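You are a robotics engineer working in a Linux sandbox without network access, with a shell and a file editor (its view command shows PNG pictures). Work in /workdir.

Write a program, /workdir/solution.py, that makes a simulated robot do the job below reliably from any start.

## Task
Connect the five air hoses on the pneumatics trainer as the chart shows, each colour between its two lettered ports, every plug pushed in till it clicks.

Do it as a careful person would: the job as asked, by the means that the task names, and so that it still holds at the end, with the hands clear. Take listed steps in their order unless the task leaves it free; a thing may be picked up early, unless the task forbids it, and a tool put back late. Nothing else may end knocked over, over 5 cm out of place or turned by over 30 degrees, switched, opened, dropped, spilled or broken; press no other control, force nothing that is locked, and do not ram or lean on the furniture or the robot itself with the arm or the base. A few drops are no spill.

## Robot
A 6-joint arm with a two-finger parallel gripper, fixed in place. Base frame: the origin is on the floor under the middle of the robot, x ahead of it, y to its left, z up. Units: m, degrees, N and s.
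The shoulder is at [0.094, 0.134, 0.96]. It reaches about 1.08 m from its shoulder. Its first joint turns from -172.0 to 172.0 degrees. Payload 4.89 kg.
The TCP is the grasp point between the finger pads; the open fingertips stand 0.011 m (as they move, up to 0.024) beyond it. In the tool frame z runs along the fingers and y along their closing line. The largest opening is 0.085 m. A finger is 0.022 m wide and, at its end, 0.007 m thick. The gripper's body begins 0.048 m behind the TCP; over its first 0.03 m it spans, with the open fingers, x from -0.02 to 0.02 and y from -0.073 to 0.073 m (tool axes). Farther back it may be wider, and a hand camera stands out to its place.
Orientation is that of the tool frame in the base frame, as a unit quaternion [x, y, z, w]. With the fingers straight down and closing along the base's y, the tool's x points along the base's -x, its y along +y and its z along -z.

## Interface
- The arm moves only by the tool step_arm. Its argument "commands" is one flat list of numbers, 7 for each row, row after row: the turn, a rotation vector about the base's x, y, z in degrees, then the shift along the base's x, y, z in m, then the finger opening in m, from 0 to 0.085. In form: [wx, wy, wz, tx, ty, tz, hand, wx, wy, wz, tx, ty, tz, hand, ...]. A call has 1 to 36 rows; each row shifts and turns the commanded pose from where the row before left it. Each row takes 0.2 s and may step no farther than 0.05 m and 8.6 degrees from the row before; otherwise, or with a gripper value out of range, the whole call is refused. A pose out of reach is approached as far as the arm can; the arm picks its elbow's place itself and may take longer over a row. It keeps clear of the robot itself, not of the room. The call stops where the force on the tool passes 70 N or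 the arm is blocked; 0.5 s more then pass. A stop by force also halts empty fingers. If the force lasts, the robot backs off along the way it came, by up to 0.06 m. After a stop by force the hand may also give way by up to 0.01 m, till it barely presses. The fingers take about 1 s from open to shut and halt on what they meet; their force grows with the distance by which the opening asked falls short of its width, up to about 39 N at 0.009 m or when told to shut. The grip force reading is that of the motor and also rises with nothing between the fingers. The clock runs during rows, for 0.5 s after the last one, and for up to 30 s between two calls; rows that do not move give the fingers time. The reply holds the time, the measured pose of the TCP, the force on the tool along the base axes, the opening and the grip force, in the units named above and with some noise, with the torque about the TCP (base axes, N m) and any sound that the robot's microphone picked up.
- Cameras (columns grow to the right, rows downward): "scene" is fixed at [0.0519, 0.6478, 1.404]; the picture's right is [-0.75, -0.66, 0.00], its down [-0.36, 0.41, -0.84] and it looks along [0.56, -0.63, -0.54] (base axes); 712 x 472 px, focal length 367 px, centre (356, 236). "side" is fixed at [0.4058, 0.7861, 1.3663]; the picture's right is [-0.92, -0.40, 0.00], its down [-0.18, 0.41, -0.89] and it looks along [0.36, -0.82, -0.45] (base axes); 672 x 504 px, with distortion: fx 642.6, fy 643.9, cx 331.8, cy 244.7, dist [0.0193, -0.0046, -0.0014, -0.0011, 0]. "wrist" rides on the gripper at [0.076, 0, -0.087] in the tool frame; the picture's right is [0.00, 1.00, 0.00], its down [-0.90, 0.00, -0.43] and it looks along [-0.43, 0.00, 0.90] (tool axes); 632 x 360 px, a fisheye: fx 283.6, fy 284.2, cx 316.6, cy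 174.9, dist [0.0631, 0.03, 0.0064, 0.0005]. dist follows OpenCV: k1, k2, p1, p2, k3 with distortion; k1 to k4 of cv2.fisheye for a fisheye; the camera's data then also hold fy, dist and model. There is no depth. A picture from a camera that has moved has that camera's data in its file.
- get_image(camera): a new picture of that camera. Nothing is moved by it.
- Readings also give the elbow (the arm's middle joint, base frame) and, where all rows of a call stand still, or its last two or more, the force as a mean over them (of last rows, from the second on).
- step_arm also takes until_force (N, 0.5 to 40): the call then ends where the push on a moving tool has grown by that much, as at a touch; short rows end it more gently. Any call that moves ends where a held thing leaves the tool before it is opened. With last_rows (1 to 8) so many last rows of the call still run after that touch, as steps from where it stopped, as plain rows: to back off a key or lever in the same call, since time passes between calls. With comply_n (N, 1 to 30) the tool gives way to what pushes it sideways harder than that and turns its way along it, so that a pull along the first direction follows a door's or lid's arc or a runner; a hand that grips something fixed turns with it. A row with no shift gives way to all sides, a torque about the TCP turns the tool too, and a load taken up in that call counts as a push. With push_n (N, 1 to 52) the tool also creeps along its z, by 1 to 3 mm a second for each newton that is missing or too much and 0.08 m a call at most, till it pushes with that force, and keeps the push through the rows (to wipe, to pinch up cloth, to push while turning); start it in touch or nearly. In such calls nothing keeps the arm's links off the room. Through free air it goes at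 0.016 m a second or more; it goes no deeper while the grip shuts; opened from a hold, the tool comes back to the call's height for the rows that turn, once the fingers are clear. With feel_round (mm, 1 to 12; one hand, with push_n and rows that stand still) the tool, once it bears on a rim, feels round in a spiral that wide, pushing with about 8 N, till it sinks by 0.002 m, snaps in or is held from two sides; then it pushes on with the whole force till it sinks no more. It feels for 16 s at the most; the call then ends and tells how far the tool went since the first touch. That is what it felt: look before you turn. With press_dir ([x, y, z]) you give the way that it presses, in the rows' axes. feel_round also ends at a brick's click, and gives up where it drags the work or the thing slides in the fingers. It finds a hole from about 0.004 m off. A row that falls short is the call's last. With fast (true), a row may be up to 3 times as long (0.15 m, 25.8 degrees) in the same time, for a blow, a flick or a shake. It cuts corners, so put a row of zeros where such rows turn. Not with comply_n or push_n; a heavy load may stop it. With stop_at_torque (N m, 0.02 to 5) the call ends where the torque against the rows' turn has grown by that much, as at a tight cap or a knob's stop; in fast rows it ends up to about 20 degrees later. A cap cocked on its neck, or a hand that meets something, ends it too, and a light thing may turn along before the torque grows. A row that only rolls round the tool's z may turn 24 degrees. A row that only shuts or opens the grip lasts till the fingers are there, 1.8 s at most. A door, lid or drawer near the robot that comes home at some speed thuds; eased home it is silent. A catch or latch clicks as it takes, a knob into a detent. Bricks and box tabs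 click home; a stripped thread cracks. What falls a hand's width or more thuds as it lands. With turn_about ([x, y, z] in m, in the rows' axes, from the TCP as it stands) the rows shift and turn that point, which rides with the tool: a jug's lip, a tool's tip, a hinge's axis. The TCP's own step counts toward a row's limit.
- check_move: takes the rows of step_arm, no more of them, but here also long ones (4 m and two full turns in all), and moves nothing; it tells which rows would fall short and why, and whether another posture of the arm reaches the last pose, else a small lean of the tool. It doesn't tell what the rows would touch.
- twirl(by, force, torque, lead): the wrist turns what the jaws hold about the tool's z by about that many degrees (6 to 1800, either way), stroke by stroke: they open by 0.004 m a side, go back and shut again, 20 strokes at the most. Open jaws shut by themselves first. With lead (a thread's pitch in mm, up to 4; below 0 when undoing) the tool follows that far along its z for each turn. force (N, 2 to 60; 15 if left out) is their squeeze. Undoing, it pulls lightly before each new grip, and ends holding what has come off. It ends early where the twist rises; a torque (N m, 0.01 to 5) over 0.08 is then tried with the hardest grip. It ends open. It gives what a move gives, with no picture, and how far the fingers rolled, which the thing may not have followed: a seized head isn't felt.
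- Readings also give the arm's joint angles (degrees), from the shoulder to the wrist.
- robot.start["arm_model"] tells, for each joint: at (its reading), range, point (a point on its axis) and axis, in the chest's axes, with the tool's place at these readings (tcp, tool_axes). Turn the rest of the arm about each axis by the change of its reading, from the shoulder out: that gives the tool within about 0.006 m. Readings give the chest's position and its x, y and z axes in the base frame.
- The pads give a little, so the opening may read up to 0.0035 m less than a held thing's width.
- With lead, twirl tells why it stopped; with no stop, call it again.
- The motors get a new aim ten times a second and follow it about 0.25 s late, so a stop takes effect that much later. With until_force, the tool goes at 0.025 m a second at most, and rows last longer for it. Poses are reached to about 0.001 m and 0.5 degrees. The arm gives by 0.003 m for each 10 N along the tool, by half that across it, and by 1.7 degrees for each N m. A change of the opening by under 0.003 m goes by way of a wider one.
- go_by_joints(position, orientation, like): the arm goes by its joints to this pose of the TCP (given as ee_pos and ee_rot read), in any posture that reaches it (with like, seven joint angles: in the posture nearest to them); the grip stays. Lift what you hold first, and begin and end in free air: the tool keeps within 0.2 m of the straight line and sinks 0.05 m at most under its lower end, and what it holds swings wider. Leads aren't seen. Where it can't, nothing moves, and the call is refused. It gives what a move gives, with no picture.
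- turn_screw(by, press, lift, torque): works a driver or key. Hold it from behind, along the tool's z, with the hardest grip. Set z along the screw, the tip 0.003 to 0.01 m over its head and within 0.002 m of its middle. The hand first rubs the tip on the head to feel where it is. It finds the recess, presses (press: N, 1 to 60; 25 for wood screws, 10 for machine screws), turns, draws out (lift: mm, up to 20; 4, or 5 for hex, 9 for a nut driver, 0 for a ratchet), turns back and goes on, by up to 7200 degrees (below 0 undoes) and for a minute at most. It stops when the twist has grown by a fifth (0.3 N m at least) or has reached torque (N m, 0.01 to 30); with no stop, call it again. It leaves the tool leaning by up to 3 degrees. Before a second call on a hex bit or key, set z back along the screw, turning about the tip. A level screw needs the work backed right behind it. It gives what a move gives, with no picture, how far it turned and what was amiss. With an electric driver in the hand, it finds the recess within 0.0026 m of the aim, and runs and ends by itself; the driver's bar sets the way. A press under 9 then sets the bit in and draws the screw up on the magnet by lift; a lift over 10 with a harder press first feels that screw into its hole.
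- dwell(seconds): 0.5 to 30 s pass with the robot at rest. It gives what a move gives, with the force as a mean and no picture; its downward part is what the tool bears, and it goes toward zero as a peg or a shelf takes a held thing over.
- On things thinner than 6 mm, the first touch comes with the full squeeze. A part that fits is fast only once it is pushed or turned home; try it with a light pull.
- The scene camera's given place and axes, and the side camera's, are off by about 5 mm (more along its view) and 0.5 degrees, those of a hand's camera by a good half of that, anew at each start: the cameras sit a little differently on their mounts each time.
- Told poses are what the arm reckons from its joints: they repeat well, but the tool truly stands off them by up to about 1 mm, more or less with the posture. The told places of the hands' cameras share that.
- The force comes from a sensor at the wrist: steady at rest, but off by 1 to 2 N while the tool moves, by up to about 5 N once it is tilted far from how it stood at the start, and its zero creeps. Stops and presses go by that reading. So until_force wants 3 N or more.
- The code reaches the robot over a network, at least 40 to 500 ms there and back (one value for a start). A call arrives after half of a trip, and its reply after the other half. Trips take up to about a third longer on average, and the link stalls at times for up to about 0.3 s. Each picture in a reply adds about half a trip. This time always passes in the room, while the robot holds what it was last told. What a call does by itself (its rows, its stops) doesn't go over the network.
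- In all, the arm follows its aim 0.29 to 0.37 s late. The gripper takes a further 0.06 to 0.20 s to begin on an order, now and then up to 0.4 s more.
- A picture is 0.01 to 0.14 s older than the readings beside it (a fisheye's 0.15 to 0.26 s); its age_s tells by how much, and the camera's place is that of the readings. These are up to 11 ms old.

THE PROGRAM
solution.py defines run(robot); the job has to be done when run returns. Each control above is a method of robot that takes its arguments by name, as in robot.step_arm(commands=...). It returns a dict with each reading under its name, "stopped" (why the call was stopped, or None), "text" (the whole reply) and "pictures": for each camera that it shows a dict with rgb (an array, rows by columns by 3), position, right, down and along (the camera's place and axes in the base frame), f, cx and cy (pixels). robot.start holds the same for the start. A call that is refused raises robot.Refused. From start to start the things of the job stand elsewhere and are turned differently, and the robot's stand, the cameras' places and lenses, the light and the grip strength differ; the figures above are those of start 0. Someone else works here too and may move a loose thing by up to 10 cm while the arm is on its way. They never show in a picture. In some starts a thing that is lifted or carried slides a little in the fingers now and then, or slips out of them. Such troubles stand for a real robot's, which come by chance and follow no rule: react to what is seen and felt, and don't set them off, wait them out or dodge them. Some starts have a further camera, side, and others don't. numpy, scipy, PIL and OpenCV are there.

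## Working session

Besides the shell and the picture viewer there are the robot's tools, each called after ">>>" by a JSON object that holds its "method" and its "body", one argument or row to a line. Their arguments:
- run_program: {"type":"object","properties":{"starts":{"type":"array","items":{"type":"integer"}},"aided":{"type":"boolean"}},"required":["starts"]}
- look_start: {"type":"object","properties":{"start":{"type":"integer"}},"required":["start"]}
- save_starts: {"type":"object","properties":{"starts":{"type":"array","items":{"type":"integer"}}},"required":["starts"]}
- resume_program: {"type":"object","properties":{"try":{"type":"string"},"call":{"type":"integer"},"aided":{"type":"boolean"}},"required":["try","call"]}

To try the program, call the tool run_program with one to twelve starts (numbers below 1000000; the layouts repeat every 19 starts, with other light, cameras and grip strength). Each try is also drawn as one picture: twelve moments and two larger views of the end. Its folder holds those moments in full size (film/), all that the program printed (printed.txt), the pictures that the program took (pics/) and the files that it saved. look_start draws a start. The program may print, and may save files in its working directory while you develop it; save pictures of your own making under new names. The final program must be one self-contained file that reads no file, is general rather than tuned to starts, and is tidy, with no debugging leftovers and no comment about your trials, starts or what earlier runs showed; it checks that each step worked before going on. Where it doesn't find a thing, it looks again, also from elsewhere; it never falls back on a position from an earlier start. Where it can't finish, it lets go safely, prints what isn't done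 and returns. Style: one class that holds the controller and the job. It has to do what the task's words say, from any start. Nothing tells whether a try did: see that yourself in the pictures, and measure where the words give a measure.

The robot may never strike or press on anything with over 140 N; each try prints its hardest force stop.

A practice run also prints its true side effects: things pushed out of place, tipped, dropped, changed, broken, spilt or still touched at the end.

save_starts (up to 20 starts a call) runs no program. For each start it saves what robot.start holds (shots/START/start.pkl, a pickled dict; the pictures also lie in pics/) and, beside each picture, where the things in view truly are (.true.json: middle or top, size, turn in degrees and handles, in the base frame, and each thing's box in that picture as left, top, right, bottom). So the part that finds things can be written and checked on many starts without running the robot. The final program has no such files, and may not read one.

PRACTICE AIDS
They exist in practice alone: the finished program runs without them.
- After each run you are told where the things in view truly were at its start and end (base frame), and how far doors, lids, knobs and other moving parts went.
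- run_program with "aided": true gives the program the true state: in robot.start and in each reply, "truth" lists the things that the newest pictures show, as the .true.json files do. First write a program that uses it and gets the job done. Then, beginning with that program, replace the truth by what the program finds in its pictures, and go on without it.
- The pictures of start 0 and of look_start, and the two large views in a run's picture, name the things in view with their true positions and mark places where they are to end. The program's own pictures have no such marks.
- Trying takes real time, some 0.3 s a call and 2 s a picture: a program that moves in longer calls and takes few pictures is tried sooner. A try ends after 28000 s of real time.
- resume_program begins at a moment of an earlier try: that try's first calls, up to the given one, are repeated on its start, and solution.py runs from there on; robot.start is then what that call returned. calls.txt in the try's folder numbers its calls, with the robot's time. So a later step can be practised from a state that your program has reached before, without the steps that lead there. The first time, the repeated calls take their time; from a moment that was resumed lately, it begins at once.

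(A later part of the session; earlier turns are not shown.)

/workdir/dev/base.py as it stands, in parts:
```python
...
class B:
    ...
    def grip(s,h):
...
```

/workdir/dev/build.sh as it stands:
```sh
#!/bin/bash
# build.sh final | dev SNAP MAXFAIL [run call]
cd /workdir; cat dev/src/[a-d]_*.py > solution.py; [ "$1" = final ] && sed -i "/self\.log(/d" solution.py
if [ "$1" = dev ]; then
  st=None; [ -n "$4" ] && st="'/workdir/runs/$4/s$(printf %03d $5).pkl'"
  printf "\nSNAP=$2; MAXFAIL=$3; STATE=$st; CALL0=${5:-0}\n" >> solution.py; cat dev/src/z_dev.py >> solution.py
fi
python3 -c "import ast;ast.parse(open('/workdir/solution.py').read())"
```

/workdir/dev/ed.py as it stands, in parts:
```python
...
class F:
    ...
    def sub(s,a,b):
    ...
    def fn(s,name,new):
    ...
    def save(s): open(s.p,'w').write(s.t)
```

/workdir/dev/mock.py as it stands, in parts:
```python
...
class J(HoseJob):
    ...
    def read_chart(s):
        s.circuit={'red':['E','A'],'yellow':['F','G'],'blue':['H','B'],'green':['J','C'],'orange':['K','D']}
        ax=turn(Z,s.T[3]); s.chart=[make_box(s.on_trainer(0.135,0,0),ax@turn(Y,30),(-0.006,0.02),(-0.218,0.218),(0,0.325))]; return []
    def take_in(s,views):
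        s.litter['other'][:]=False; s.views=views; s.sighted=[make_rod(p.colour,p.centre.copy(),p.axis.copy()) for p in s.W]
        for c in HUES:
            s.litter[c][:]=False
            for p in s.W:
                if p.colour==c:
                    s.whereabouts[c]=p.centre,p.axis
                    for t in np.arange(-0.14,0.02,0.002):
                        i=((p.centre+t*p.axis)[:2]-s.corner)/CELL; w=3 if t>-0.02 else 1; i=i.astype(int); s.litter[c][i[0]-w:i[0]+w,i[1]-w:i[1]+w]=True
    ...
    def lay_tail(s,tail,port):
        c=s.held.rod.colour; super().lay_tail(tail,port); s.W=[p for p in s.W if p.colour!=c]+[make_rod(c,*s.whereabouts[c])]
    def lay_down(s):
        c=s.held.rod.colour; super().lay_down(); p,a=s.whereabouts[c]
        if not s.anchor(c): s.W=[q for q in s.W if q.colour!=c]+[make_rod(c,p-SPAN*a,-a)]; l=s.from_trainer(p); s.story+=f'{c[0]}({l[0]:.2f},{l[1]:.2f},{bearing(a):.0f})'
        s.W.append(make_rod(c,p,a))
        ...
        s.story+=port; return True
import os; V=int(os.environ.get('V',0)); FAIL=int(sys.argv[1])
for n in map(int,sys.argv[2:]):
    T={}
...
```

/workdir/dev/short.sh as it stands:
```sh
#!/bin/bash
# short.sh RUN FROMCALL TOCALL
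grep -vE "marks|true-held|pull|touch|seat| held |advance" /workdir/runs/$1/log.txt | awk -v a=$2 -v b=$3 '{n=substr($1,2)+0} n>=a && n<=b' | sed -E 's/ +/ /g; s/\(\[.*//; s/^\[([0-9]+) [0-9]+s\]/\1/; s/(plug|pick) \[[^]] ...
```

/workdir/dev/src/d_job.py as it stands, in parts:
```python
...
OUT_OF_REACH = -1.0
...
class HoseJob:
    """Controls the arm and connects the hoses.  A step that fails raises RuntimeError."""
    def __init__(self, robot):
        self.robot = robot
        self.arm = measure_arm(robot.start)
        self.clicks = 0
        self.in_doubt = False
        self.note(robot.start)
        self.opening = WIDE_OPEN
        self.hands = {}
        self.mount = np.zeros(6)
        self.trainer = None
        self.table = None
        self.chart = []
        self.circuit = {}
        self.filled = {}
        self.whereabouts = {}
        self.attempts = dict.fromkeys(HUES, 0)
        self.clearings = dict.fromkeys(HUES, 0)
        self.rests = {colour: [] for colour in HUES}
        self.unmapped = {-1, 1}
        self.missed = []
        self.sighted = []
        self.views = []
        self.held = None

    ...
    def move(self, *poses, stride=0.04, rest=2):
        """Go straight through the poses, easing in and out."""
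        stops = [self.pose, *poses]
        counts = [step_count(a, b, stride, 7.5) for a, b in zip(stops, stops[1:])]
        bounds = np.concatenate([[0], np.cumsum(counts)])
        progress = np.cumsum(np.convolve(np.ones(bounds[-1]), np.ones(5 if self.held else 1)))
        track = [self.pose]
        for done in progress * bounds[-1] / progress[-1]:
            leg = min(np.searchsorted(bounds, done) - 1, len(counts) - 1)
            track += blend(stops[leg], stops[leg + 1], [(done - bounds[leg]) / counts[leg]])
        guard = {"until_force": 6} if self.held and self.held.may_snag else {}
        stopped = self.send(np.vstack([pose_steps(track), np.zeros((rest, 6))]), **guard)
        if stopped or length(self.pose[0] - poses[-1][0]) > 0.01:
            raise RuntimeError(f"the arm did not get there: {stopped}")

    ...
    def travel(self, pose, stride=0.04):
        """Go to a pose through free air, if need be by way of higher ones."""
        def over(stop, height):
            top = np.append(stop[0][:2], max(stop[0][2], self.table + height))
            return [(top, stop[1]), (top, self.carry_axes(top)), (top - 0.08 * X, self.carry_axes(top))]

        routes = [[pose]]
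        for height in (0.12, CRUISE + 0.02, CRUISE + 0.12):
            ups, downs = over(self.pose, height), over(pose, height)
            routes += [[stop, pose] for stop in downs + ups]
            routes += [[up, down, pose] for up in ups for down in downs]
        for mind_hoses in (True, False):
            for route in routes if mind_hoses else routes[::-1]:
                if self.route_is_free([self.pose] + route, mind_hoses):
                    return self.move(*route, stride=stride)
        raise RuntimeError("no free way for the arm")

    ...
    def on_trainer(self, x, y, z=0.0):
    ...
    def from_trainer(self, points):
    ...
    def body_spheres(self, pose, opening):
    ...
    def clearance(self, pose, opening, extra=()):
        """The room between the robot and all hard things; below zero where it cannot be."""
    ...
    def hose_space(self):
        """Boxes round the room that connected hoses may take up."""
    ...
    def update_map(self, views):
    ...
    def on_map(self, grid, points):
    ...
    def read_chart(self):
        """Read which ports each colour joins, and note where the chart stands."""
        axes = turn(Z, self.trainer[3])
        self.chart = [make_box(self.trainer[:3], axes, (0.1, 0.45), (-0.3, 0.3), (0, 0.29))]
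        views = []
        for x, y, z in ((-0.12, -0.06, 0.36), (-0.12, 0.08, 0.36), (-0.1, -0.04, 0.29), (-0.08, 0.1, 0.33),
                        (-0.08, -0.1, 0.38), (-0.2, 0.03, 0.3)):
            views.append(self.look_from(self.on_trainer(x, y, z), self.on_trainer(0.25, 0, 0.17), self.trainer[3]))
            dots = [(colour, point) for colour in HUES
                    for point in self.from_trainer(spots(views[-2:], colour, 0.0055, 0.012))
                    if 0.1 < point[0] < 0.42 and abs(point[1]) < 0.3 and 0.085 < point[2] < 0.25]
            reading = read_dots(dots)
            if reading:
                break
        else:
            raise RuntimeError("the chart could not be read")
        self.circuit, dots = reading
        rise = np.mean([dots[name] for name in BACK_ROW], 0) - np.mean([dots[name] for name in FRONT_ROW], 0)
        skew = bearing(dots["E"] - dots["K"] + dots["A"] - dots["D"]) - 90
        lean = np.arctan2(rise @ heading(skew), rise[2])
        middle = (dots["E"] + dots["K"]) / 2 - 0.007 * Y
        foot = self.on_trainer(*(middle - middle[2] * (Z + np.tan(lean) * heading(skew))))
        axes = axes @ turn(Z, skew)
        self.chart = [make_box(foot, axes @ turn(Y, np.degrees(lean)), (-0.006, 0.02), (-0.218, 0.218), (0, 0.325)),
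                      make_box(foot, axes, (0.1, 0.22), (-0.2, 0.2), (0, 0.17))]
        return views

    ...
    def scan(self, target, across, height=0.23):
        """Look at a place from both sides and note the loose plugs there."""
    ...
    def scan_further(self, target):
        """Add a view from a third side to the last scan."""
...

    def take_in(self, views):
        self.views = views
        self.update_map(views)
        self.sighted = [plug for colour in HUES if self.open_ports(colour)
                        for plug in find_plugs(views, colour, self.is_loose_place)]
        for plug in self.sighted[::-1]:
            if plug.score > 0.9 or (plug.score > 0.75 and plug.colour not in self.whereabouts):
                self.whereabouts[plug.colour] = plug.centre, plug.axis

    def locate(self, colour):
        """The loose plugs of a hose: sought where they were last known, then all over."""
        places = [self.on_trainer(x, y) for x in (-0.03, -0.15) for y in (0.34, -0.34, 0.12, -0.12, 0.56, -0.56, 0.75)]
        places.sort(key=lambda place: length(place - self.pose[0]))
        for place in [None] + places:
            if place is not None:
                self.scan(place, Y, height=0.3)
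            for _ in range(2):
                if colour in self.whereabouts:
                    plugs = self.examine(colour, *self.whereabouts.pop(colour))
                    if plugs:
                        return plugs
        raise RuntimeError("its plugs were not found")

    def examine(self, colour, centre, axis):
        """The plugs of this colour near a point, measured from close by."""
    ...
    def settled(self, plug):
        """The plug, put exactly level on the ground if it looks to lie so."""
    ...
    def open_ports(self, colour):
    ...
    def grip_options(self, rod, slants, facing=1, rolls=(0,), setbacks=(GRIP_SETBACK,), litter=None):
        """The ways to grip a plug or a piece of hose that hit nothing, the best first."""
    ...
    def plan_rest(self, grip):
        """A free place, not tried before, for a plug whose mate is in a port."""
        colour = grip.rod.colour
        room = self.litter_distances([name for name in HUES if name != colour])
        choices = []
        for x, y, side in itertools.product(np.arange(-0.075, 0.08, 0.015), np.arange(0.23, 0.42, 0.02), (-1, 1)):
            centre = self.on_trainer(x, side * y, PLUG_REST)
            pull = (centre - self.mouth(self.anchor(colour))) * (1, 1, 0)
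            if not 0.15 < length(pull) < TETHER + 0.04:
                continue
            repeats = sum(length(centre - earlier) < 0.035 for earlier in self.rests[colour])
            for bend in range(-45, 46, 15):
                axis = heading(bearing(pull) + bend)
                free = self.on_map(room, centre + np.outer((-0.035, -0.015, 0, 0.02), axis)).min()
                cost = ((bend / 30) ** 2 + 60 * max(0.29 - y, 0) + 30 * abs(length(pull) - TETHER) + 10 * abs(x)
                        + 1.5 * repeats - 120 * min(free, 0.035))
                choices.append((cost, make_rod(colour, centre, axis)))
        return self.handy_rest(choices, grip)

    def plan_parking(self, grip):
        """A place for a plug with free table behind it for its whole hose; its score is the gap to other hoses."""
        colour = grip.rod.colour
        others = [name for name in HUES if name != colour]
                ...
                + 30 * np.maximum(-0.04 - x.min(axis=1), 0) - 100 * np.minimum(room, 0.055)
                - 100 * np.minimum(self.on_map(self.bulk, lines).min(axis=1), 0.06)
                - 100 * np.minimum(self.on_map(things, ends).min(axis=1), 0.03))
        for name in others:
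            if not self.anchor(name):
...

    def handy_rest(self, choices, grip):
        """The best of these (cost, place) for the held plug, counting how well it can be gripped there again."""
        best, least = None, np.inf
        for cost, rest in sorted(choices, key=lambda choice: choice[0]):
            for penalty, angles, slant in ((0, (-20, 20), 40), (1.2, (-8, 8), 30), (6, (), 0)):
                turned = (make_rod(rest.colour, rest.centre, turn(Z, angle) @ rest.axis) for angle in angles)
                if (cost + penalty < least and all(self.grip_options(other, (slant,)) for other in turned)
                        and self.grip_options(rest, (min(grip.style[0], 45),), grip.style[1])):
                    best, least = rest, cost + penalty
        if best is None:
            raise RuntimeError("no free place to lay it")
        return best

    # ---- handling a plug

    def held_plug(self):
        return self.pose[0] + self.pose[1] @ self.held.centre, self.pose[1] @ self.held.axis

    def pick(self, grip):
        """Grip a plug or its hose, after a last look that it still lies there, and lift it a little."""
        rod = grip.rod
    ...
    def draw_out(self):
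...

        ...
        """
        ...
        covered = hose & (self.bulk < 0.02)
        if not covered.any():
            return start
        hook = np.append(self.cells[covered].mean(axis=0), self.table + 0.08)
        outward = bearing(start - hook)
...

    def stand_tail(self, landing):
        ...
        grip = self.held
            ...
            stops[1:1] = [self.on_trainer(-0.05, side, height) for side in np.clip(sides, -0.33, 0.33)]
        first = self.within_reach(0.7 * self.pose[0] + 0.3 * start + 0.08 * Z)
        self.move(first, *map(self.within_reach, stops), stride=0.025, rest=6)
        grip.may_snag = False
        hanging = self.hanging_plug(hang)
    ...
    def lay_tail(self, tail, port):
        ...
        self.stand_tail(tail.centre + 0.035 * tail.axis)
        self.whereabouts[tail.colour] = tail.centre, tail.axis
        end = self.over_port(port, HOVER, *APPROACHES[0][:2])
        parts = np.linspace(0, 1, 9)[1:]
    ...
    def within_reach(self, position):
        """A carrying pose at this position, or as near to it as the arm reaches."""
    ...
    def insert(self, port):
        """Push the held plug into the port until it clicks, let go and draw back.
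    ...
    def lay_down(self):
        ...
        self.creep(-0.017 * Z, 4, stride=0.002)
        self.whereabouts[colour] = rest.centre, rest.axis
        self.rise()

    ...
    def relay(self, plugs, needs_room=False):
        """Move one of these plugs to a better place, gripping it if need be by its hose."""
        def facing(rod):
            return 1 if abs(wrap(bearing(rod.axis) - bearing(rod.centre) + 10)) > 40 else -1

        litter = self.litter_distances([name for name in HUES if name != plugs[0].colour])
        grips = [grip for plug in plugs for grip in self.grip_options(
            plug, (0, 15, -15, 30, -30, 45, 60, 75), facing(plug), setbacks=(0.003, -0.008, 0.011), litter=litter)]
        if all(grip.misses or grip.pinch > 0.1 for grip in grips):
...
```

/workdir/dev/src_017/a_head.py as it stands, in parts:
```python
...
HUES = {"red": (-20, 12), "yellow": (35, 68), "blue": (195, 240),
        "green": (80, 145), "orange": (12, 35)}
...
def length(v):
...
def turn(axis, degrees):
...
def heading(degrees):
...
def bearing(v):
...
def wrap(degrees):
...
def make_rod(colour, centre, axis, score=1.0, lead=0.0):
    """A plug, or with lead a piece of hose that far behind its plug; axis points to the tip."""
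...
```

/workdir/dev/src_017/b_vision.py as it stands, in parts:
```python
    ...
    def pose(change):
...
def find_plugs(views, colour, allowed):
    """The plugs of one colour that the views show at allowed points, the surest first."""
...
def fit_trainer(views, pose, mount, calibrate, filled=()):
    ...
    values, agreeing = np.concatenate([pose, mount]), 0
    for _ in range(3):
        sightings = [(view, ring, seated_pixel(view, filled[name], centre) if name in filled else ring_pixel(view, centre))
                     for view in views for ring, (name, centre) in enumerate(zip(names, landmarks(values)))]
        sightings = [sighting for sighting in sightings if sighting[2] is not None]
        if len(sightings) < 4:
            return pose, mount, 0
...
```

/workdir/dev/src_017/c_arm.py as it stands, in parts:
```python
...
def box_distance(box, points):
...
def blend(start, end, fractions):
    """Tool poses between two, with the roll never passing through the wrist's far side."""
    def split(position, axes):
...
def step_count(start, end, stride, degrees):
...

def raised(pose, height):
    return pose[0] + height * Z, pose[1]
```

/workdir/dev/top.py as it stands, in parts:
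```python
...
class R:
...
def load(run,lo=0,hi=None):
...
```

View /workdir/v/m.png

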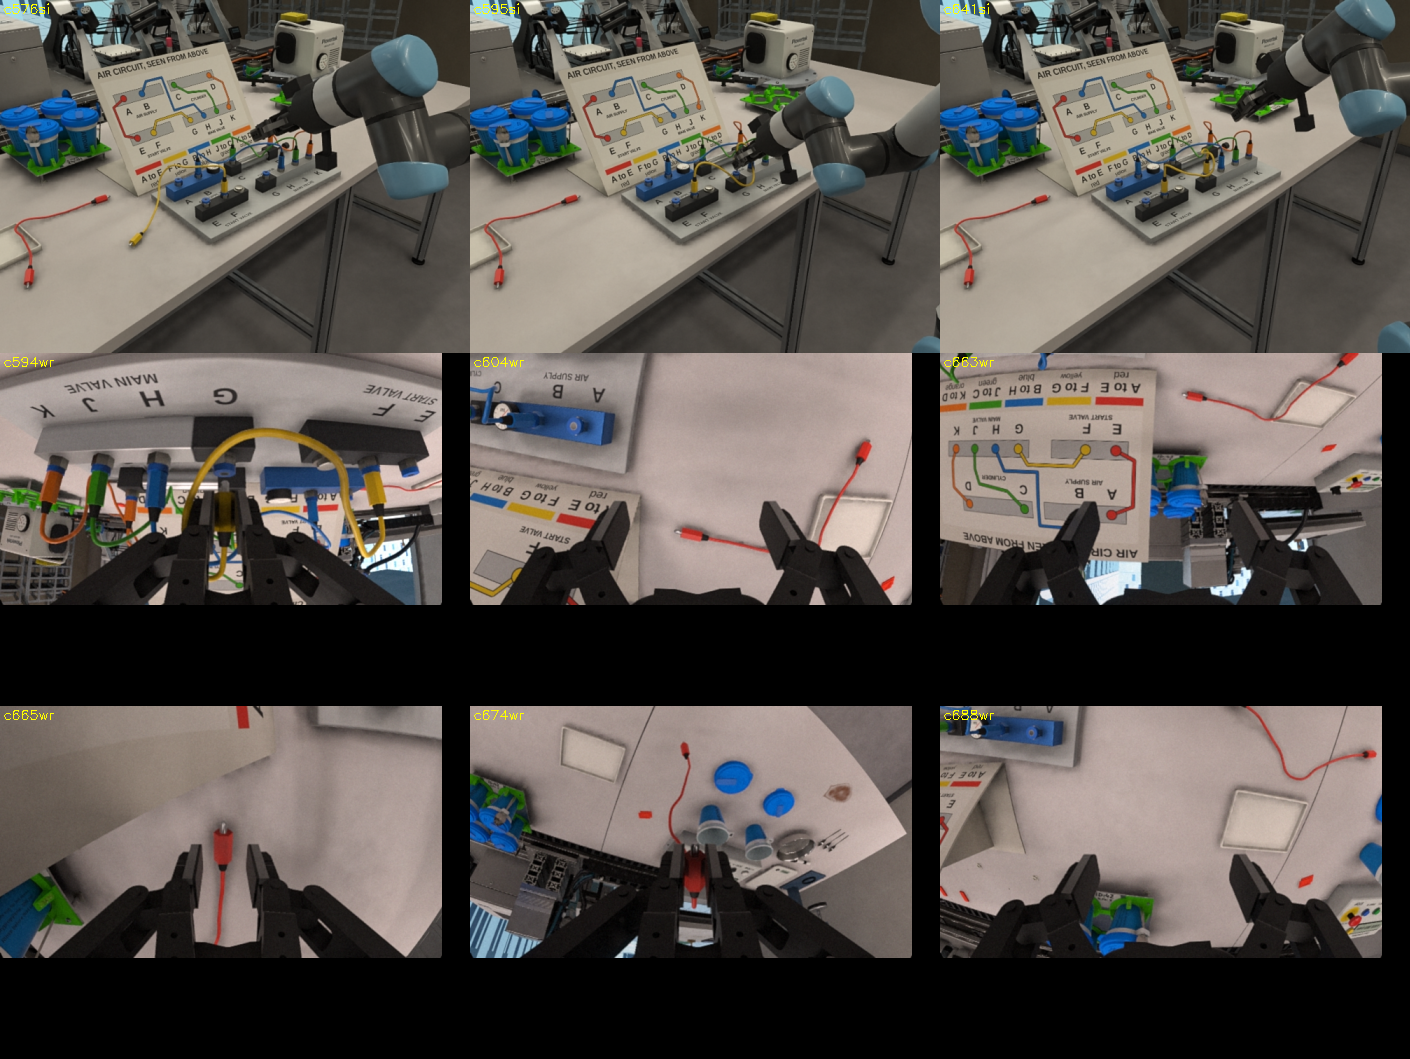

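```bash
cd /workdir && sed -n '663,676p' runs/018_start109/calls.txt | cut -c1-220; dev/short.sh 018_start109 196 340; echo; dev/short.sh 018_start108 150 857 | grep -v pushed
```

```text
663 1519.5 s get_image
664 1529.0 s step_arm
665 1529.1 s get_image
666 1531.9 s step_arm
667 1535.2 s step_arm
668 1536.2 s step_arm
669 1538.0 s step_arm
670 1539.8 s step_arm
671 1546.9 s step_arm
672 1555.0 s step_arm
673 1558.6 s step_arm
674 1558.7 s get_image
675 1561.5 s step_arm
676 1567.3 s step_arm
196 rest [-0.08 0.44 0.006] [-0.250 -0.968 0. ]
219 plug [-0.796 0.604 0. ] 1.07 local [0.004 0.563 0.006] 
219 pick [0. 1. 0. 0.003 0.005] lead 0.0 0.03 pinch 0.0
226 rest [0. 0.515 0.006] [-0.713 0.700 0. ]
249 plug [-0.808 0.588 0. ] 1.06 local [0.003 0.515 0.006] 
249 pick [0. 1. 0. 0.003 0.005] lead 0.0 0.03 pinch 0.0
256 rest [0. 0.49 0.006] [-0.713 0.700 0. ]
277 plug [-0.882 0.469 0. ] 1.1 local [0.004 0.489 0.006] 
277 pick [0. 1. 0. 0.003 0.005] lead 0.0 0.03 pinch 0.0
284 rest [0.08 0.29 0.006] [ 0.267 -0.963 0. ]
304 plug [-0.973 0.230 -0. ] 1.09 local [-0.021 0.529 0.006] 
304 pick [0. 1. 0. 0.003 0.005] lead 0.0 0.03 pinch 0.0
311 rest [0.02 0.29 0.006] [ 0.096 -0.995 0. ]
331 plug [0.361 0.932 0. ] 1.09 local [-0.025 0.549 0.006] 
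331 pick [45. 1. 0. 0.005 0.005] lead 0.0 0.03 pinch 0.0
338 tail B [0.006 0.308 0.006]

160 inserted J
167 plug [-0.265 -0.964 -0. ] 1.06 local [-0.019 -0.305 0.006] 
167 pick [45. 1. 0. 0.005 0.005] lead 0.0 0.03 pinch 0.0
192 inserted C
209 aside yellow
213 plug [-1. 0.001 -0. ] 1.09 local [-0.042 0.317 0.006] 
213 plug [-1. -0.003 -0. ] 1.09 local [-0.041 0.357 0.006] 
213 pick [0. 1. 0. 0.003 0.005] lead 0.0 0.03 pinch 0.0
220 rest [-0.08 0.29 0.006] [-0.140 -0.990 0. ]
236 aside orange
240 plug [-0.993 0.111 -0. ] 1.09 local [-0.008 0.281 0.006] 
240 plug [-0.993 0.110 -0. ] 1.08 local [-0.014 0.242 0.006] 
248 aside orange
252 plug [-0.994 0.109 -0. ] 1.09 local [-0.009 0.281 0.006] 
252 plug [-0.994 0.104 0. ] 1.09 local [-0.014 0.242 0.006] 
264 plug [-0.953 0.303 -0. ] 1.08 local [-0.021 -0.383 0.006] 
264 pick [0. 1. 0. 0.003 0.005] lead 0.0 0.03 pinch 0.0
271 rest [-0.04 -0.29 0.006] [-0.033 0.999 0. ]
271 draw [ 0.890 -0.456 0.930] 128.914 -20.0 -10
303 plug [-0.511 -0.855 -0.075] 1.08 local [-0.058 -0.576 0.008] 
303 pick [45. 1. 0. 0.005 0.005] lead 0.0 0.03 pinch 0.0
309 tail B [0.077 0.314 0.006]
309 draw [ 0.875 -0.411 0.930] -133.540 20.0 10
331 inserted B
338 plug [-0.659 0.751 0. ] 1.07 local [0.114 0.285 0.006] 
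338 pick [-15. 1. 0. -0.008 0.005] lead 0.0 0.03 pinch 0.01
345 rest [0.045 0.33 0.006] [-0.101 0.994 0. ]
357 plug [-0.799 0.600 0. ] 1.08 local [0.049 0.313 0.006] 
357 pick [0. 1. 0. 0.003 0.005] lead 0.0 0.03 pinch 0.0
364 rest [0.075 0.35 0.006] [0.286 0.958 0. ]
369 > ['heard: thud'] [0.4, -1.0, 0.4]
376 plug [-0.684 0.729 0. ] 1.06 local [0.091 0.281 0.006] 
376 pick [ 0. 1. 0. -0.008 0.005] lead 0.0 0.021 pinch 0.02
383 rest [0.075 0.35 0.006] [0.286 0.958 0. ]
395 plug [-0.545 0.837 -0. ] 1.07 local [0.077 0.322 0.006] 
395 pick [0. 1. 0. 0.003 0.005] lead 0.0 0.03 pinch 0.0
402 rest [0. 0.31 0.006] [-0.319 0.947 0. ]
414 plug [-0.828 0.560 -0. ] 1.08 local [0.002 0.3 0.006] 
414 pick [0. 1. 0. 0. 0.005] lead 0.093 0.02 pinch 0.0
419 rest [0.045 0.33 0.006] [0.159 0.987 0. ]
445 plug [-0.990 0.136 -0. ] 1.09 local [-0.009 0.281 0.006] 
445 plug [-0.994 0.109 -0. ] 1.08 local [-0.014 0.242 0.006] 
445 pick [0. 1. 0. 0.003 0.005] lead 0.0 0.03 pinch 0.0
452 rest [-0.04 -0.29 0.006] [-0.033 0.999 0. ]
484 plug [-0.372 -0.927 0. ] 1.08 local [-0.038 -0.588 0.006] 
484 pick [45. 1. 0. 0.005 0.005] lead 0.0 0.03 pinch 0.0
491 tail D [-0.042 -0.302 0.006]
511 inserted D
516 plug [-0.002 -1. -0. ] 1.08 local [-0.044 -0.278 0.006] 
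516 pick [35. 1. 0. 0.005 0.005] lead 0.0 0.03 pinch 0.0
539 inserted K
562 plug [-0.358 0.933 -0. ] 1.08 local [-0.016 0.551 0.006] 
562 pick [45. 1. 0. 0.005 0.005] lead 0.0 0.03 pinch 0.0
569 tail F [-0.009 0.321 0.006]
589 inserted F
594 plug [ 0.265 0.964 -0. ] 1.1 local [-0.028 0.269 0.006] 
594 pick [35. 1. 0. 0.005 0.005] lead 0.0 0.03 pinch 0.0
618 inserted G
631 plug [-0.958 -0.286 0. ] 1.09 local [ 0.047 -0.282 0.006] 
631 plug [-0.957 -0.288 -0. ] 1.08 local [ 0.037 -0.244 0.006] 
631 pick [0. 1. 0. 0.003 0.005] lead 0.0 0.03 pinch 0.0
638 rest [-0.04 -0.29 0.006] [-0.033 0.999 0. ]
668 plug [-0.039 0.979 -0.195] 1.08 local [-0.041 -0.292 0.008] 
668 pick [45. 1. 0. 0.005 0.005] lead 0.0 0.03 pinch 0.0
674 tail A [0.006 0.363 0.006]
695 inserted A
702 plug [-0.654 0.756 -0. ] 1.08 local [0.041 0.319 0.006] 
702 pick [0. 1. 0. 0.003 0.005] lead 0.0 0.03 pinch 0.0
709 rest [-0. 0.37 0.006] [-0.312 0.949 0. ]
721 plug [-0.672 0.739 -0. ] 1.07 local [0.019 0.339 0.006] 
721 pick [30. 1. 0. 0.005 0.005] lead 0.0 0.03 pinch 0.0
745 inserted E
752 plug [-0.448 0.893 -0. ] 1.08 local [0.099 0.3 0.006] 
752 pick [-15. 1. 0. 0.003 0.005] lead 0.0 0.03 pinch 0.0
759 rest [-0.03 0.33 0.006] [-0.409 0.912 0. ]
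771 plug [-0.886 0.463 0. ] 1.05 local [0.014 0.255 0.006] 
771 pick [0. 1. 0. 0.003 0.005] lead 0.0 0.03 pinch 0.0
778 rest [0.075 0.31 0.006] [0.041 0.999 0. ]
790 plug [-0.509 0.860 0.022] 1.07 local [0.072 0.306 0.009] 
790 pick [0. 1. 0. 0.003 0.005] lead 0.0 0.03 pinch 0.0
796 rest [0.015 0.35 0.006] [-0.217 0.976 0. ]
808 plug [-0.706 0.707 0. ] 1.07 local [0.035 0.303 0.006] 
808 pick [0. 1. 0. 0.003 0.005] lead 0.0 0.03 pinch 0.0
815 rest [-0.03 0.29 0.006] [-0.477 0.878 0. ]
827 plug [-0.871 0.489 -0. ] 1.06 local [-0.026 0.284 0.006] 
827 pick [35. 1. 0. 0.005 0.005] lead 0.0 0.03 pinch 0.0
850 inserted H
857 inspect [ 0.000 -0.000 0.000 0.150] 23
857 END {'J': 'green', 'C': 'green', 'B': 'blue', 'D': 'orange', 'K': 'orange', 'F': 'yellow', 'G': 'yellow', 'A': 'red', 'E': 're
```

```bash
cd /workdir && dev/short.sh 018_start103 600 720 | grep -v pushed; echo; dev/short.sh 018_start105 240 345| grep -v pushed; echo; dev/short.sh 018_start106 385 440| grep -v pushed; echo; dev/short.sh 018_start101 470 600| grep -v pushed; echo;  dev/short.sh 018_start107 90 140
```

```text
604 inserted F
609 plug [ 0.417 0.905 -0.077] 1.08 local [-0.001 0.269 0.008] 
609 pick [40. 1. 0. 0.005 0.005] lead 0.0 0.03 pinch 0.0
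633 inserted G
648 plug [-0.726 0.686 0. ] 1.08 local [-0.028 0.663 0.006] 
663 plug [-0.731 0.681 0. ] 1.09 local [-0.028 0.663 0.006] 
678 plug [-0.661 0.737 -0.132] 0.94 local [-0.028 0.663 0.007] 
678 pick [-25. 1. -20. 0. 0.005] lead 0.037 0.01 pinch 0.0
683 rest [-0.04 0.29 0.006] [ 0.049 -0.998 0. ]
706 plug [-0.506 0.854 0.115] 1.08 local [-0.033 0.556 0.011] 
706 pick [45. 1. 0. 0.005 0.005] lead 0.0 0.03 pinch 0.0
712 tail A [0.006 0.363 0.006]

245 inserted B
250 plug [-0.758 0.642 -0.104] 1.09 local [-0.017 0.25 0.006] 
250 pick [40. 1. 0. 0.005 0.005] lead 0.0 0.03 pinch 0.0
272 inserted H
289 aside yellow
293 plug [ 0.908 -0.417 -0. ] 1.08 local [ 0.243 -0.301 0.006] 
310 plug [-0.978 -0.207 0. ] 1.1 local [0.029 0.292 0.006] 
310 plug [-0.978 -0.204 -0. ] 1.09 local [0.038 0.253 0.006] 
310 pick [0. 1. 0. 0.003 0.005] lead 0.0 0.03 pinch 0.0
317 rest [-0.06 -0.365 0.006] [-0.999 0.012 0. ]

406 inserted K
416 > ['out of reach, approached as far as the arm can: row 2 (row 2: joint 3 '] [-0.2, -0.5, 0.2]
429 plug [ 0.830 0.557 -0. ] 1.09 local [0.122 0.706 0.006] 
429 pick [30. -1. 0. 0.003 0.005] lead 0.0 0.03 pinch 0.0
436 rest [0.1 0.715 0.006] [0.358 0.933 0. ]

479 plug [-0.871 -0.449 0.195] 1.1 local [-0.04 0.297 0.008] 
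479 pick [0. 1. 0. 0.003 0.005] lead 0.0 0.03 pinch 0.0
485 rest [-0.06 -0.315 0.006] [-0.991 -0.131 0. ]
485 draw [0.858 0.461 0.929] -122.543 -20.0 -30
516 plug [ 0.969 -0.245 -0. ] 1.1 local [ 0.187 -0.259 0.006] 
518 pick [25. -1. 0. 0. 0.005] lead 0.037 0.02 pinch 0.0
543 plug [ 0.969 -0.245 -0. ] 1.1 local [ 0.186 -0.26 0.006] 
545 pick [25. -1. 0. 0. 0.005] lead 0.051 0.02 pinch 0.0
550 rest [-0.04 0.59 0.006] [0.042 0.999 0. ]
579 plug [ 0.788 -0.614 -0. ] 1.1 local [-0.059 0.313 0.006] 
579 pick [45. 1. 0. 0.005 0.005] lead 0.0 0.03 pinch 0.0
586 tail F [-0.009 0.321 0.006]

117 plug [-0.870 0.492 -0. ] 1.09 local [-0.058 0.434 0.006] 
117 plug [-0.870 0.492 0. ] 1.09 local [-0.077 0.399 0.006] 
117 pick [45. 1. 0. 0.005 0.005] lead 0.0 0.03 pinch 0.0
124 tail J [-0.027 -0.309 0.006]
125 > ['heard: thud'] [-0.1, 0.5, -1.1]
137 pushed [-0.000 -0.000 -0.010] [-3. 0. 18.9] 1
```

```bash
cd /workdir && cat > dev/st.py <<'E'
exec(open('/workdir/dev/top.py').read().split("if __name__")[0])
def state(run,n):
    r=R(); k=int(run.split('start')[1]); r.start=pickle.load(open(f'/workdir/shots/{k if os.path.exists(f"/workdir/shots/{k}") else k%19}/start.pkl','rb')); j=HoseJob(r); j.log=lambda *a:print(*a)
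    j.__dict__.update(pickle.load(open(f'{run}/s{n:03d}.pkl','rb'))); return j
def pic(run,n): return pickle.load(open(f'{run}/c{n:03d}wr.pkl','rb'))
E
cat > /tmp/a.py <<'E'
exec(open('/workdir/dev/st.py').read())
run='runs/018_start109'; j=state(run,641)
def ch(pose,op):
    s=j.body_spheres(pose,op)
    return None if s is None else round(float(min((box_distance(b,s[:,:3])-s[:,3]).min() for b in j.chart)),3)
P=pic(run,665); pose=P['p'],P['R']; print('hover',ch(pose,0.03),'grip',ch(raised(pose,-0.03),0.03))
hook=np.array([0.9344,0.3343,0.9294]); way=heading(-99.1); end=hook+0.37*way,pose[1]
print('draw',[ch(p,0) for p in blend(pose,end,np.linspace(0,1,9))])
start=hook+0.14*way; j.opening=0.0
first=j.within_reach(0.7*end[0]+0.3*start+0.08*Z)
print('first',[ch(p,0) for p in blend(end,first,np.linspace(0,1,9))])
print([ (j.from_trainer(b[0]),b[2]) for b in j.chart], j.chart[0][1])
E
python3 /tmp/a.py
```

```text
hover 0.014 grip -0.001
draw [0.014, -0.004, -0.018, -0.018, -0.019, -0.013, -0.005, 0.003, 0.01]
first [0.01, 0.017, 0.023, 0.026, 0.03, 0.035, 0.039, 0.044, 0.049]
[(array([0.232, 0.025, 0.135]), array([0.013, 0.218, 0.163])), (array([0.303, 0.029, 0.084]), array([0.06 , 0.2  , 0.085]))] [[ 0.859  0.02   0.511]
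 [-0.018  1.    -0.01 ]
 [-0.511  0.     0.859]]
```

```bash
cd /workdir && python3 - <<'E'
import sys; sys.path.insert(0,'dev')
from ed import F
f=F('d_job.py')

# --- state
f.sub("""        self.whereabouts = {}
""","""        self.whereabouts = {colour: [] for colour in HUES}
        self.laid = {}
""")

# --- every move is checked against hard things
f.sub("""        stops = [self.pose, *poses]
        counts =""","""        stops = [self.pose, *poses]
        if self.chart and self.collides(stops):
            raise RuntimeError("something is in the arm's way")
        counts =""")
f.fn('route_is_free','''
    def gaps_along(self, route, extra=()):
        return (self.clearance(pose, self.opening, extra) for start, end in zip(route, route[1:])
                for pose in blend(start, end, np.linspace(0, 1, step_count(start, end, 0.02, 8) + 1)))

    def collides(self, route):
        gaps = [gap for gap in self.gaps_along(route) if gap > OUT_OF_REACH]
        return bool(gaps) and min(gaps) < min(gaps[0], gaps[-1], 0) - 0.002

    def route_is_free(self, route, mind_hoses=False):
        """Whether the way stays within reach and comes no closer to anything than its ends are."""
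        def keeps_off(extra):
            gaps = itertools.dropwhile(lambda gap: gap == OUT_OF_REACH, self.gaps_along(route, extra))
            least = min(0.011, next(gaps, OUT_OF_REACH), self.clearance(route[-1], self.opening, extra))
            return least > OUT_OF_REACH and all(gap > least - 0.001 for gap in gaps)

        return keeps_off([]) and not (mind_hoses and self.filled and not keeps_off(self.hose_space()))
''')

# --- both plugs of a hose are remembered
f.fn('take_in','''
    def take_in(self, views):
        self.views = views
        self.update_map(views)
        self.sighted = []
        for colour in filter(self.open_ports, HUES):
            plugs = find_plugs(views, colour, self.is_loose_place)
            self.sighted += plugs
            earlier = [old for old in self.whereabouts[colour]
                       if all(length(old.centre - plug.centre) > 0.03 for plug in plugs if plug.score > 0.75)]
            likely = ([plug for plug in plugs if plug.score > 0.9] + earlier
                      + [plug for plug in plugs if 0.75 < plug.score <= 0.9])
            self.whereabouts[colour] = likely[:len(self.open_ports(colour))]

    def awkwardness(self, plug):
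        """0 for a plug that the hand can take straight to a port, more for one that is hard to get at."""
        misses = sum(length(grip.rod.centre - plug.centre) < 0.01 + grip.rod.lead for grip in self.missed)
        plug = self.settled(plug)
        if self.grip_options(plug, (45,)):
            return misses
        if self.grip_options(plug, (30,)):
            return misses + 1
        return misses + (2 if self.grip_options(plug, (0,), camera_side(plug)) else 4)
''')
f.fn('locate','''
    def locate(self, colour):
        """The handiest loose plugs of a hose: sought where they were last known, then all over."""
        places = [self.on_trainer(x, y) for x in (-0.03, -0.15) for y in (0.34, -0.34, 0.12, -0.12, 0.56, -0.56, 0.75)]
        places.sort(key=lambda place: length(place - self.pose[0]))
        for place in [None] + places:
            if place is not None:
                self.scan(place, Y, height=0.3)
            for known in sorted(self.whereabouts[colour], key=self.awkwardness):
                self.whereabouts[colour] = [other for other in self.whereabouts[colour] if other is not known]
                plugs = self.examine(colour, known.centre, known.axis)
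                if plugs:
                    return plugs
        raise RuntimeError("its plugs were not found")
''')
f.sub("""            for known in sorted(self.whereabouts[colour], key=self.awkwardness):
                self.whereabouts[colour] = [other for other in self.whereabouts[colour] if other is not known]
                plugs = self.examine(colour, known.centre, known.axis)
                if plugs:
                    return plugs
""","""            for _ in range(3):
                self.whereabouts[colour].sort(key=self.awkwardness)
                if self.whereabouts[colour] and (plugs := self.examine(self.whereabouts[colour].pop(0))):
                    return plugs
""")
f.fn('examine','''
    def examine(self, expected):
        """The plugs of its colour near an expected one, measured from close by."""
        def near():
            return [plug for plug in self.sighted
                    if plug.colour == expected.colour and length(plug.centre - expected.centre) < 0.11]

        self.scan(expected.centre, np.cross(expected.axis + 0.01 * X, Z))
        baseline = self.views[1].origin - self.views[0].origin
        if not near() or any(length(np.cross(baseline, plug.axis)) < 0.11 or plug.score < 0.95 for plug in near()):
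            self.scan_further(expected.centre)
        least = max([0.72] + [plug.score - 0.2 for plug in near()])
        return [self.settled(plug) for plug in near() if plug.score > least][:len(self.open_ports(expected.colour))]
''')
f.sub("""        self.whereabouts[tail.colour] = tail.centre, tail.axis
""","""        self.laid[tail.colour], self.whereabouts[tail.colour] = tail, [tail]
""")
f.sub("""        self.whereabouts[colour] = rest.centre, rest.axis
""","""        self.laid[colour], self.whereabouts[colour] = rest, [rest]
""")
f.sub('''        def facing(rod):
            return 1 if abs(wrap(bearing(rod.axis) - bearing(rod.centre) + 10)) > 40 else -1

''','')
f.t=f.t.replace("facing(plug)","camera_side(plug)").replace("facing(rod)","camera_side(rod)")

# --- spring-back
f.fn('handy_rest','''
    def handy_rest(self, choices, grip):
        """The best of these (cost, place) for the held plug, counting how well it can be gripped there again.

        If the hose has turned the plug since it was last laid, it is expected to do so again.
        """
        last, spring = self.laid.get(grip.rod.colour), 0
        if last and not grip.rod.lead and length(last.centre - grip.rod.centre) < 0.1:
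            spring = np.clip(wrap(bearing(grip.rod.axis) - bearing(last.axis)), -35, 35)
        best, least = None, np.inf
        for cost, rest in sorted(choices, key=lambda choice: choice[0]):
            for penalty, angles, slant in ((0, (-20, 20), 40), (1.2, (-8, 8), 30), (6, (), 0)):
                turned = (make_rod(rest.colour, rest.centre, turn(Z, spring + angle) @ rest.axis) for angle in angles)
                if (cost + penalty < least and all(self.grip_options(other, (slant,)) for other in turned)
                        and self.grip_options(rest, (min(grip.style[0], 45),), grip.style[1])):
                    best, least = rest, cost + penalty
        if best is None:
            raise RuntimeError("no free place to lay it")
        return best
''')

# --- draw out only hoses that still lie as they were found
f.sub("""        if not covered.any():
            return start
""","""        if not covered.any() or self.held.rod.colour in self.laid:
            return start
""")
f.sub("""        first = self.within_reach(0.7 * self.pose[0] + 0.3 * start + 0.08 * Z)
        self.move(first, *map(self.within_reach, stops), stride=0.025, rest=6)
""","""        stops = [self.within_reach(stop) for stop in stops]
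        lifts = [self.within_reach(0.7 * self.pose[0] + 0.3 * start + 0.08 * Z)]
        lifts += [(self.pose[0] + up * Z - back * X, self.pose[1]) for up in (0.08, 0.2) for back in (0, 0.08, 0.16)]
        lift = next((lift for lift in lifts if self.route_is_free([self.pose, lift, stops[0]])), lifts[0])
        self.move(lift, *stops, stride=0.025, rest=6)
""")
f.sub("""                - 100 * np.minimum(self.on_map(self.bulk, lines).min(axis=1), 0.06)
""","""                - 100 * np.minimum(self.on_map(self.bulk, lines).min(axis=1), 0.06)
                - 20 * np.minimum(box_distance(self.chart[0], lines + 0.1 * Z).min(axis=1), 0.13)
""")
f.sub("(-0.006, 0.02), (-0.218, 0.218), (0, 0.325))","(-0.011, 0.025), (-0.222, 0.222), (0, 0.33))")
f.save()

g=F('c_arm.py')
g.sub('''def raised(pose, height):''','''def camera_side(rod):
    """The facing of a grip that keeps the wrist's roll in range."""
    return 1 if abs(wrap(bearing(rod.axis) - bearing(rod.centre) + 10)) > 40 else -1


def raised(pose, height):''')
g.save()

t=open('dev/mock.py').read()
t=t.replace("s.litter[c][:]=False\n","s.litter[c][:]=False; s.whereabouts[c]=[]\n").replace("s.whereabouts[c]=p.centre,p.axis","s.whereabouts[c].append(make_rod(c,p.centre.copy(),p.axis.copy()))")
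t=t.replace("make_rod(c,*s.whereabouts[c])","make_rod(c,s.laid[c].centre,s.laid[c].axis)").replace("p,a=s.whereabouts[c]","p,a=s.laid[c].centre,s.laid[c].axis").replace("(-0.006,0.02),(-0.218,0.218),(0,0.325)","(-0.011,0.025),(-0.222,0.222),(0,0.33)")
open('dev/mock.py','w').write(t)
E
dev/build.sh dev 1 60 && (timeout 550 python3 dev/mock.py 0 0 1 2 3 4 5 6 7 8 > /tmp/m1 2>&1 & timeout 550 python3 dev/mock.py 1 9 10 11 12 13 14 15 16 17 18 > /tmp/m2 2>&1; wait; cut -c1-260 /tmp/m1 /tmp/m2)
```

```text
0 [ 0.735 -0.063]  0_g(0.12,0.44,-55) 45J 45C 0_o(0.12,0.44,-55) 0_b(-0.04,-0.32,95) 45B 45H 45D 45K 15_y(0.00,0.29,-85) 45F 45G 0_r(-0.02,0.29,-145) 45A 45E {} {}  69s
1 [0.795 0.096]  0_g(-0.04,-0.52,86) 45J 45C 35B 45H 35D 45K 0_y(-0.02,-0.29,106) 45F 45G 0_r(0.04,-0.29,76) 45A 45E {} {}  66s
2 [ 0.701 -0.06 ]  0_r(-0.04,-0.44,86) 0_b(0.02,-0.29,86) 45J 45C 0_y(-0.04,0.42,-94) 45B 45H 45D 45K 45F 45G 45A 45E {} {}  57s
3 [ 0.688 -0.07 ]  0_r(-0.04,0.49,-90) 45J 45C 40B 45H 35D 45K 30F 45G 45A 45E {} {}  41s
4 [ 0.786 -0.006]  0_r(0.00,-0.29,85) 0_g(-0.04,-0.32,85) 45J 45C 0_b(-0.04,-0.32,85) 45B -15_o(0.06,-0.29,85) 45D 45K 0_y(0.06,-0.29,85) 45F 45G 45A 45E 40H {} {} {'Setback: its plugs cannot be gripped'} 90s
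5 [ 0.753 -0.063]  0_r(-0.04,0.42,-90) 0_g(0.02,0.44,-90) 45J 45C 0_o(0.12,0.37,-70) 35B 45H 45D 45K 45F 45G 45A 45E {} {}  48s
6 [0.745 0.031]  0_b(-0.02,-0.59,-130) 0_g(-0.08,0.39,-100) 45J 45C 0_o(-0.08,0.34,-100) 0_y(-0.02,0.32,-100) 45B 45H 0_r(-0.02,-0.29,100) 45D 45K 45F 45G 45A 45E {} {}  62s
7 [0.706 0.089]  0_r(-0.02,-0.69,-120) 45J 45C 0_o(-0.06,-0.29,160) 45B 45H 45D 45K 0_y(-0.02,0.29,-90) 45F 45G 45A 45E {} {}  41s
8 [ 0.85  -0.059]  0_r(-0.08,0.42,-97) -15_g(-0.08,0.32,-97) 35J 45C 0_y(-0.04,0.37,-97) 0_o(0.00,0.29,-97) 0_b(-0.02,0.34,-97) 45_b(0.02,0.59,83) 45B 45H 45D 45K 45F 45G 45A 45E {} {}  61s
9 [0.68  0.032]  0_r(-0.02,-0.44,126) 0_g(-0.06,-0.52,96) 45_g(-0.02,-0.37,126) 45J 45_ 45C 0_y(-0.04,0.37,-94) 0_o(-0.06,-0.52,96) 30_b(0.00,-0.37,126) 45B 45_ 45H 45_o(-0.02,-0.29,146) 45D 45_ 45K 45_y(-0.04,0.59,86) 45F 45_ 45G 40_r(-0.02,-0.29,146) 45A 45_
10 [0.765 0.092]  0_r(-0.08,-0.44,99) 0_g(-0.06,-0.39,99) 45_g(-0.00,-0.59,-131) 45J 45_ 45C 0_o(-0.06,-0.32,-171) 35_b(-0.04,-0.39,99) 45B 45_ 45H 45_o(-0.00,-0.29,119) 45D 45_ 45K 30_y(-0.04,0.29,-91) 45F 45_ 45G 45_r(-0.02,-0.59,-101) 45A 45_ 45E {'<genexpr
11 [ 0.686 -0.066]  0_r(-0.04,0.47,-90) 0_g(0.02,0.62,120) 45_g(0.08,0.77,80) 45J 45_ 45C 0_y(0.04,0.64,110) 0_o(-0.08,-0.32,100) 0_b(-0.02,-0.29,100) 45_b(-0.02,-0.29,100) 45B 45_ 45H 45_o(-0.02,-0.59,-100) 45D 45_ 45K 45_y(-0.02,-0.29,110) 45F 45_ 45G 45_r(-
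12 [ 0.747 -0.102]  15_b(-0.04,0.77,100) 45_g(-0.04,-0.62,-90) 45J 45_ 45C 0_o(-0.04,-0.34,90) 45_b(-0.02,0.44,-90) 45B 45_ 45H 0_r(-0.02,0.44,-90) 45_o(-0.02,-0.59,-90) 45D 45_ 45K 35_y(0.12,0.39,-80) 45F 45_ 45G 45_r(0.12,0.54,60) 45A 45_ 45E {'<genexpr>': -
13 [0.79  0.044]  0_b(-0.04,-0.44,90) 0_g(-0.02,-0.32,110) 45_g(0.04,-0.59,-80) 45J 45_ 45C 0_y(-0.02,-0.32,110) 0_o(0.00,0.29,-90) 45_b(-0.04,-0.72,-90) 45B 45_ 45H 0_r(-0.08,-0.37,100) 45_o(-0.02,0.59,90) 45D 45_ 45K 45_y(0.06,-0.59,-80) 45F 45_ 45G 45_r(-0.
```

```bash
cd /workdir && grep -o '{.*' /tmp/m2; (V=200 timeout 300 python3 dev/mock.py 0 4 > /tmp/m1 2>&1 & timeout 550 python3 dev/mock.py 0 14 15 16 17 18 > /tmp/m2 2>&1; wait; cut -c1-330 /tmp/m1 /tmp/m2)
```

```text
{'<genexpr>': -0.008} {'<genexpr>': 12}  117s
{'<genexpr>': -0.006} {'<genexpr>': 6}  101s
{'<genexpr>': -0.006} {'<genexpr>': 7}  121s
{'<genexpr>': -0.006} {'<genexpr>': 7}  80s
{'<genexpr>': -0.003} {'<genexpr>': 8}  111s
  ('rest', ([ 0.   , -0.29 ,  0.006]), ([0.087, 0.996, 0.   ])) [([-0.015, -0.288]), ([ 0.085, -0.338]), ([ 0.073, -0.376])]
  ('rest', ([-0.04 , -0.315,  0.006]), ([0.087, 0.996, 0.   ])) [([ 0.085, -0.338]), ([ 0.073, -0.376]), ([ 0.  , -0.58]), ([ 0.  , -0.29])]
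  ('tail', 'J', ([-0.045, -0.31 ,  0.007])) [([ 0.085, -0.338]), ([ 0.073, -0.376]), ([ 0.  , -0.58]), ([ 0.  , -0.29]), ([-0.04 , -0.315])]
  ('rest', ([-0.04 , -0.315,  0.006]), ([0.087, 0.996, 0.   ])) [([ 0.073, -0.376]), ([ 0.  , -0.58]), ([ 0.  , -0.29])]
  ('tail', 'B', ([-0.027,  0.296,  0.007])) [([0.046, 0.358]), ([0.044, 0.318]), ([-0.026,  0.292]), ([-0.021,  0.252])]
  ('rest', ([ 0.06 , -0.29 ,  0.006]), ([0.087, 0.996, 0.   ])) [([ 0.  , -0.58]), ([ 0.  , -0.29])]
  ('tail', 'D', ([ 0.042, -0.329,  0.007])) [([ 0.  , -0.58]), ([ 0.  , -0.29]), ([ 0.06, -0.29])]
  ('rest', ([ 0.06 , -0.29 ,  0.006]), ([0.087, 0.996, 0.   ])) [([ 0.  , -0.58]), ([ 0.  , -0.29])]
  ('tail', 'F', ([0.008, 0.318, 0.007])) [([-0.027,  0.296])]
  ('tail', 'A', ([0.007, 0.363, 0.007])) [([-0.027,  0.296])]
4 [ 0.786 -0.006]  0_r(0.00,-0.29,85) 0_g(-0.04,-0.32,85) 45J 45C 0_b(-0.04,-0.32,85) 45B -15_o(0.06,-0.29,85) 45D 45K 0_y(0.06,-0.29,85) 45F 45G 45A 45E 40H {} {} {'Setback: its plugs cannot be gripped'} 81s
14 [ 0.707 -0.118]  15_b(-0.04,0.79,110) 45J 45C 0_y(-0.06,-0.29,100) 0_o(0.12,0.29,-90) 45B 45H 0_r(0.04,0.29,-80) 45D 45K 45F 45G 45A 45E {} {}  68s
15 [0.699 0.027]  0_r(-0.04,-0.44,88) 45J 45C 0_o(0.04,-0.59,-132) 45B 45H 45D 45K 0_y(0.00,0.29,-92) 45F 45G 45A 45E {} {}  48s
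16 [ 0.754 -0.114]  0_r(-0.04,-0.29,88) 30J 40C 0_b(-0.04,0.44,-92) 45B 45H 45D 45K 45F 45G 45A 45E {} {}  38s
17 [ 0.633 -0.015]  0_b(-0.02,-0.52,-150) 0_y(-0.04,0.37,-90) 0_o(0.04,0.64,130) 45B 45H 45D 45K 45F 45G 40A 45E {} {} {'Not done: no plug in C, J', 'Setback: its plugs cannot be gripped'} 95s
18 [0.82  0.121]  -15_g(-0.06,-0.57,-140) 45J 45C 0_o(-0.06,-0.57,-140) 40B 45H 45D 45K -15_y(-0.06,-0.32,100) 45F 45G 0_r(0.02,-0.29,80) 45A 45E {} {}  57s
```

```bash
cd /workdir && for r in runs/*_start{17,36,55,4,23,42}; do [ -f $r/log.txt ] && echo $r $(head -1 $r/log.txt | cut -c1-70); done; cat > /tmp/b.py <<'E'
import sys; sys.argv=['x','0']
src=open('/workdir/dev/mock.py').read()
src=src.replace("import os; V=","""
_rel=J.relay
def rel(s,plugs,needs_room=False):
    n=len(s.story)
    try: _rel(s,plugs,needs_room)
    except RuntimeError as e:
        sys.stderr.write(f'relay fail {e} {[(p.colour,s.from_trainer(p.centre),p.axis) for p in plugs]}\\n'); s.nf+=1
        if s.nf>3: raise SystemExit
        raise
    if len(s.story)==n: sys.stderr.write(f'no room {plugs[0].colour}\\n')
J.relay=rel
import os; V=""").replace("map(int,sys.argv[2:])","[int(os.environ['N'])]")
exec(src)
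E
(N=4 timeout 300 python3 /tmp/b.py > /tmp/m1 2>&1 & N=17 timeout 300 python3 /tmp/b.py > /tmp/m2 2>&1; wait; cut -c1-250 /tmp/m1 /tmp/m2)
```

```text
runs/014_start17 [27 48s] survey [ 0.6438 -0.0112 0.8494 3.9409] [-0.0017 0.0016 -0.
runs/013_start4
runs/014_start4 [27 53s] survey [ 0.7863 -0.0069 0.8501 -4.958 ] [-0.0046 -0.001 0.
no room orange
no room orange
relay fail its plugs cannot be gripped [('blue', array([-0.027,  0.296,  0.006]), array([-0.342,  0.94 ,  0.   ]))]
relay fail its plugs cannot be gripped [('blue', array([-0.027,  0.296,  0.006]), array([-0.342,  0.94 ,  0.   ]))]
relay fail its plugs cannot be gripped [('blue', array([-0.027,  0.296,  0.006]), array([-0.342,  0.94 ,  0.   ]))]
relay fail its plugs cannot be gripped [('blue', array([-0.027,  0.296,  0.006]), array([-0.342,  0.94 ,  0.   ]))]
relay fail its plugs cannot be gripped [('green', array([0.051, 0.452, 0.006]), array([-0.871,  0.491,  0.   ])), ('green', array([0.04 , 0.428, 0.006]), array([-0.871,  0.491,  0.   ]))]
relay fail its plugs cannot be gripped [('green', array([0.051, 0.452, 0.006]), array([-0.871,  0.491,  0.   ])), ('green', array([0.04 , 0.428, 0.006]), array([-0.871,  0.491,  0.   ]))]
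relay fail its plugs cannot be gripped [('green', array([0.051, 0.452, 0.006]), array([-0.871,  0.491,  0.   ])), ('green', array([0.04 , 0.428, 0.006]), array([-0.871,  0.491,  0.   ]))]
relay fail its plugs cannot be gripped [('green', array([0.051, 0.452, 0.006]), array([-0.871,  0.491,  0.   ])), ('green', array([0.04 , 0.428, 0.006]), array([-0.871,  0.491,  0.   ]))]
```

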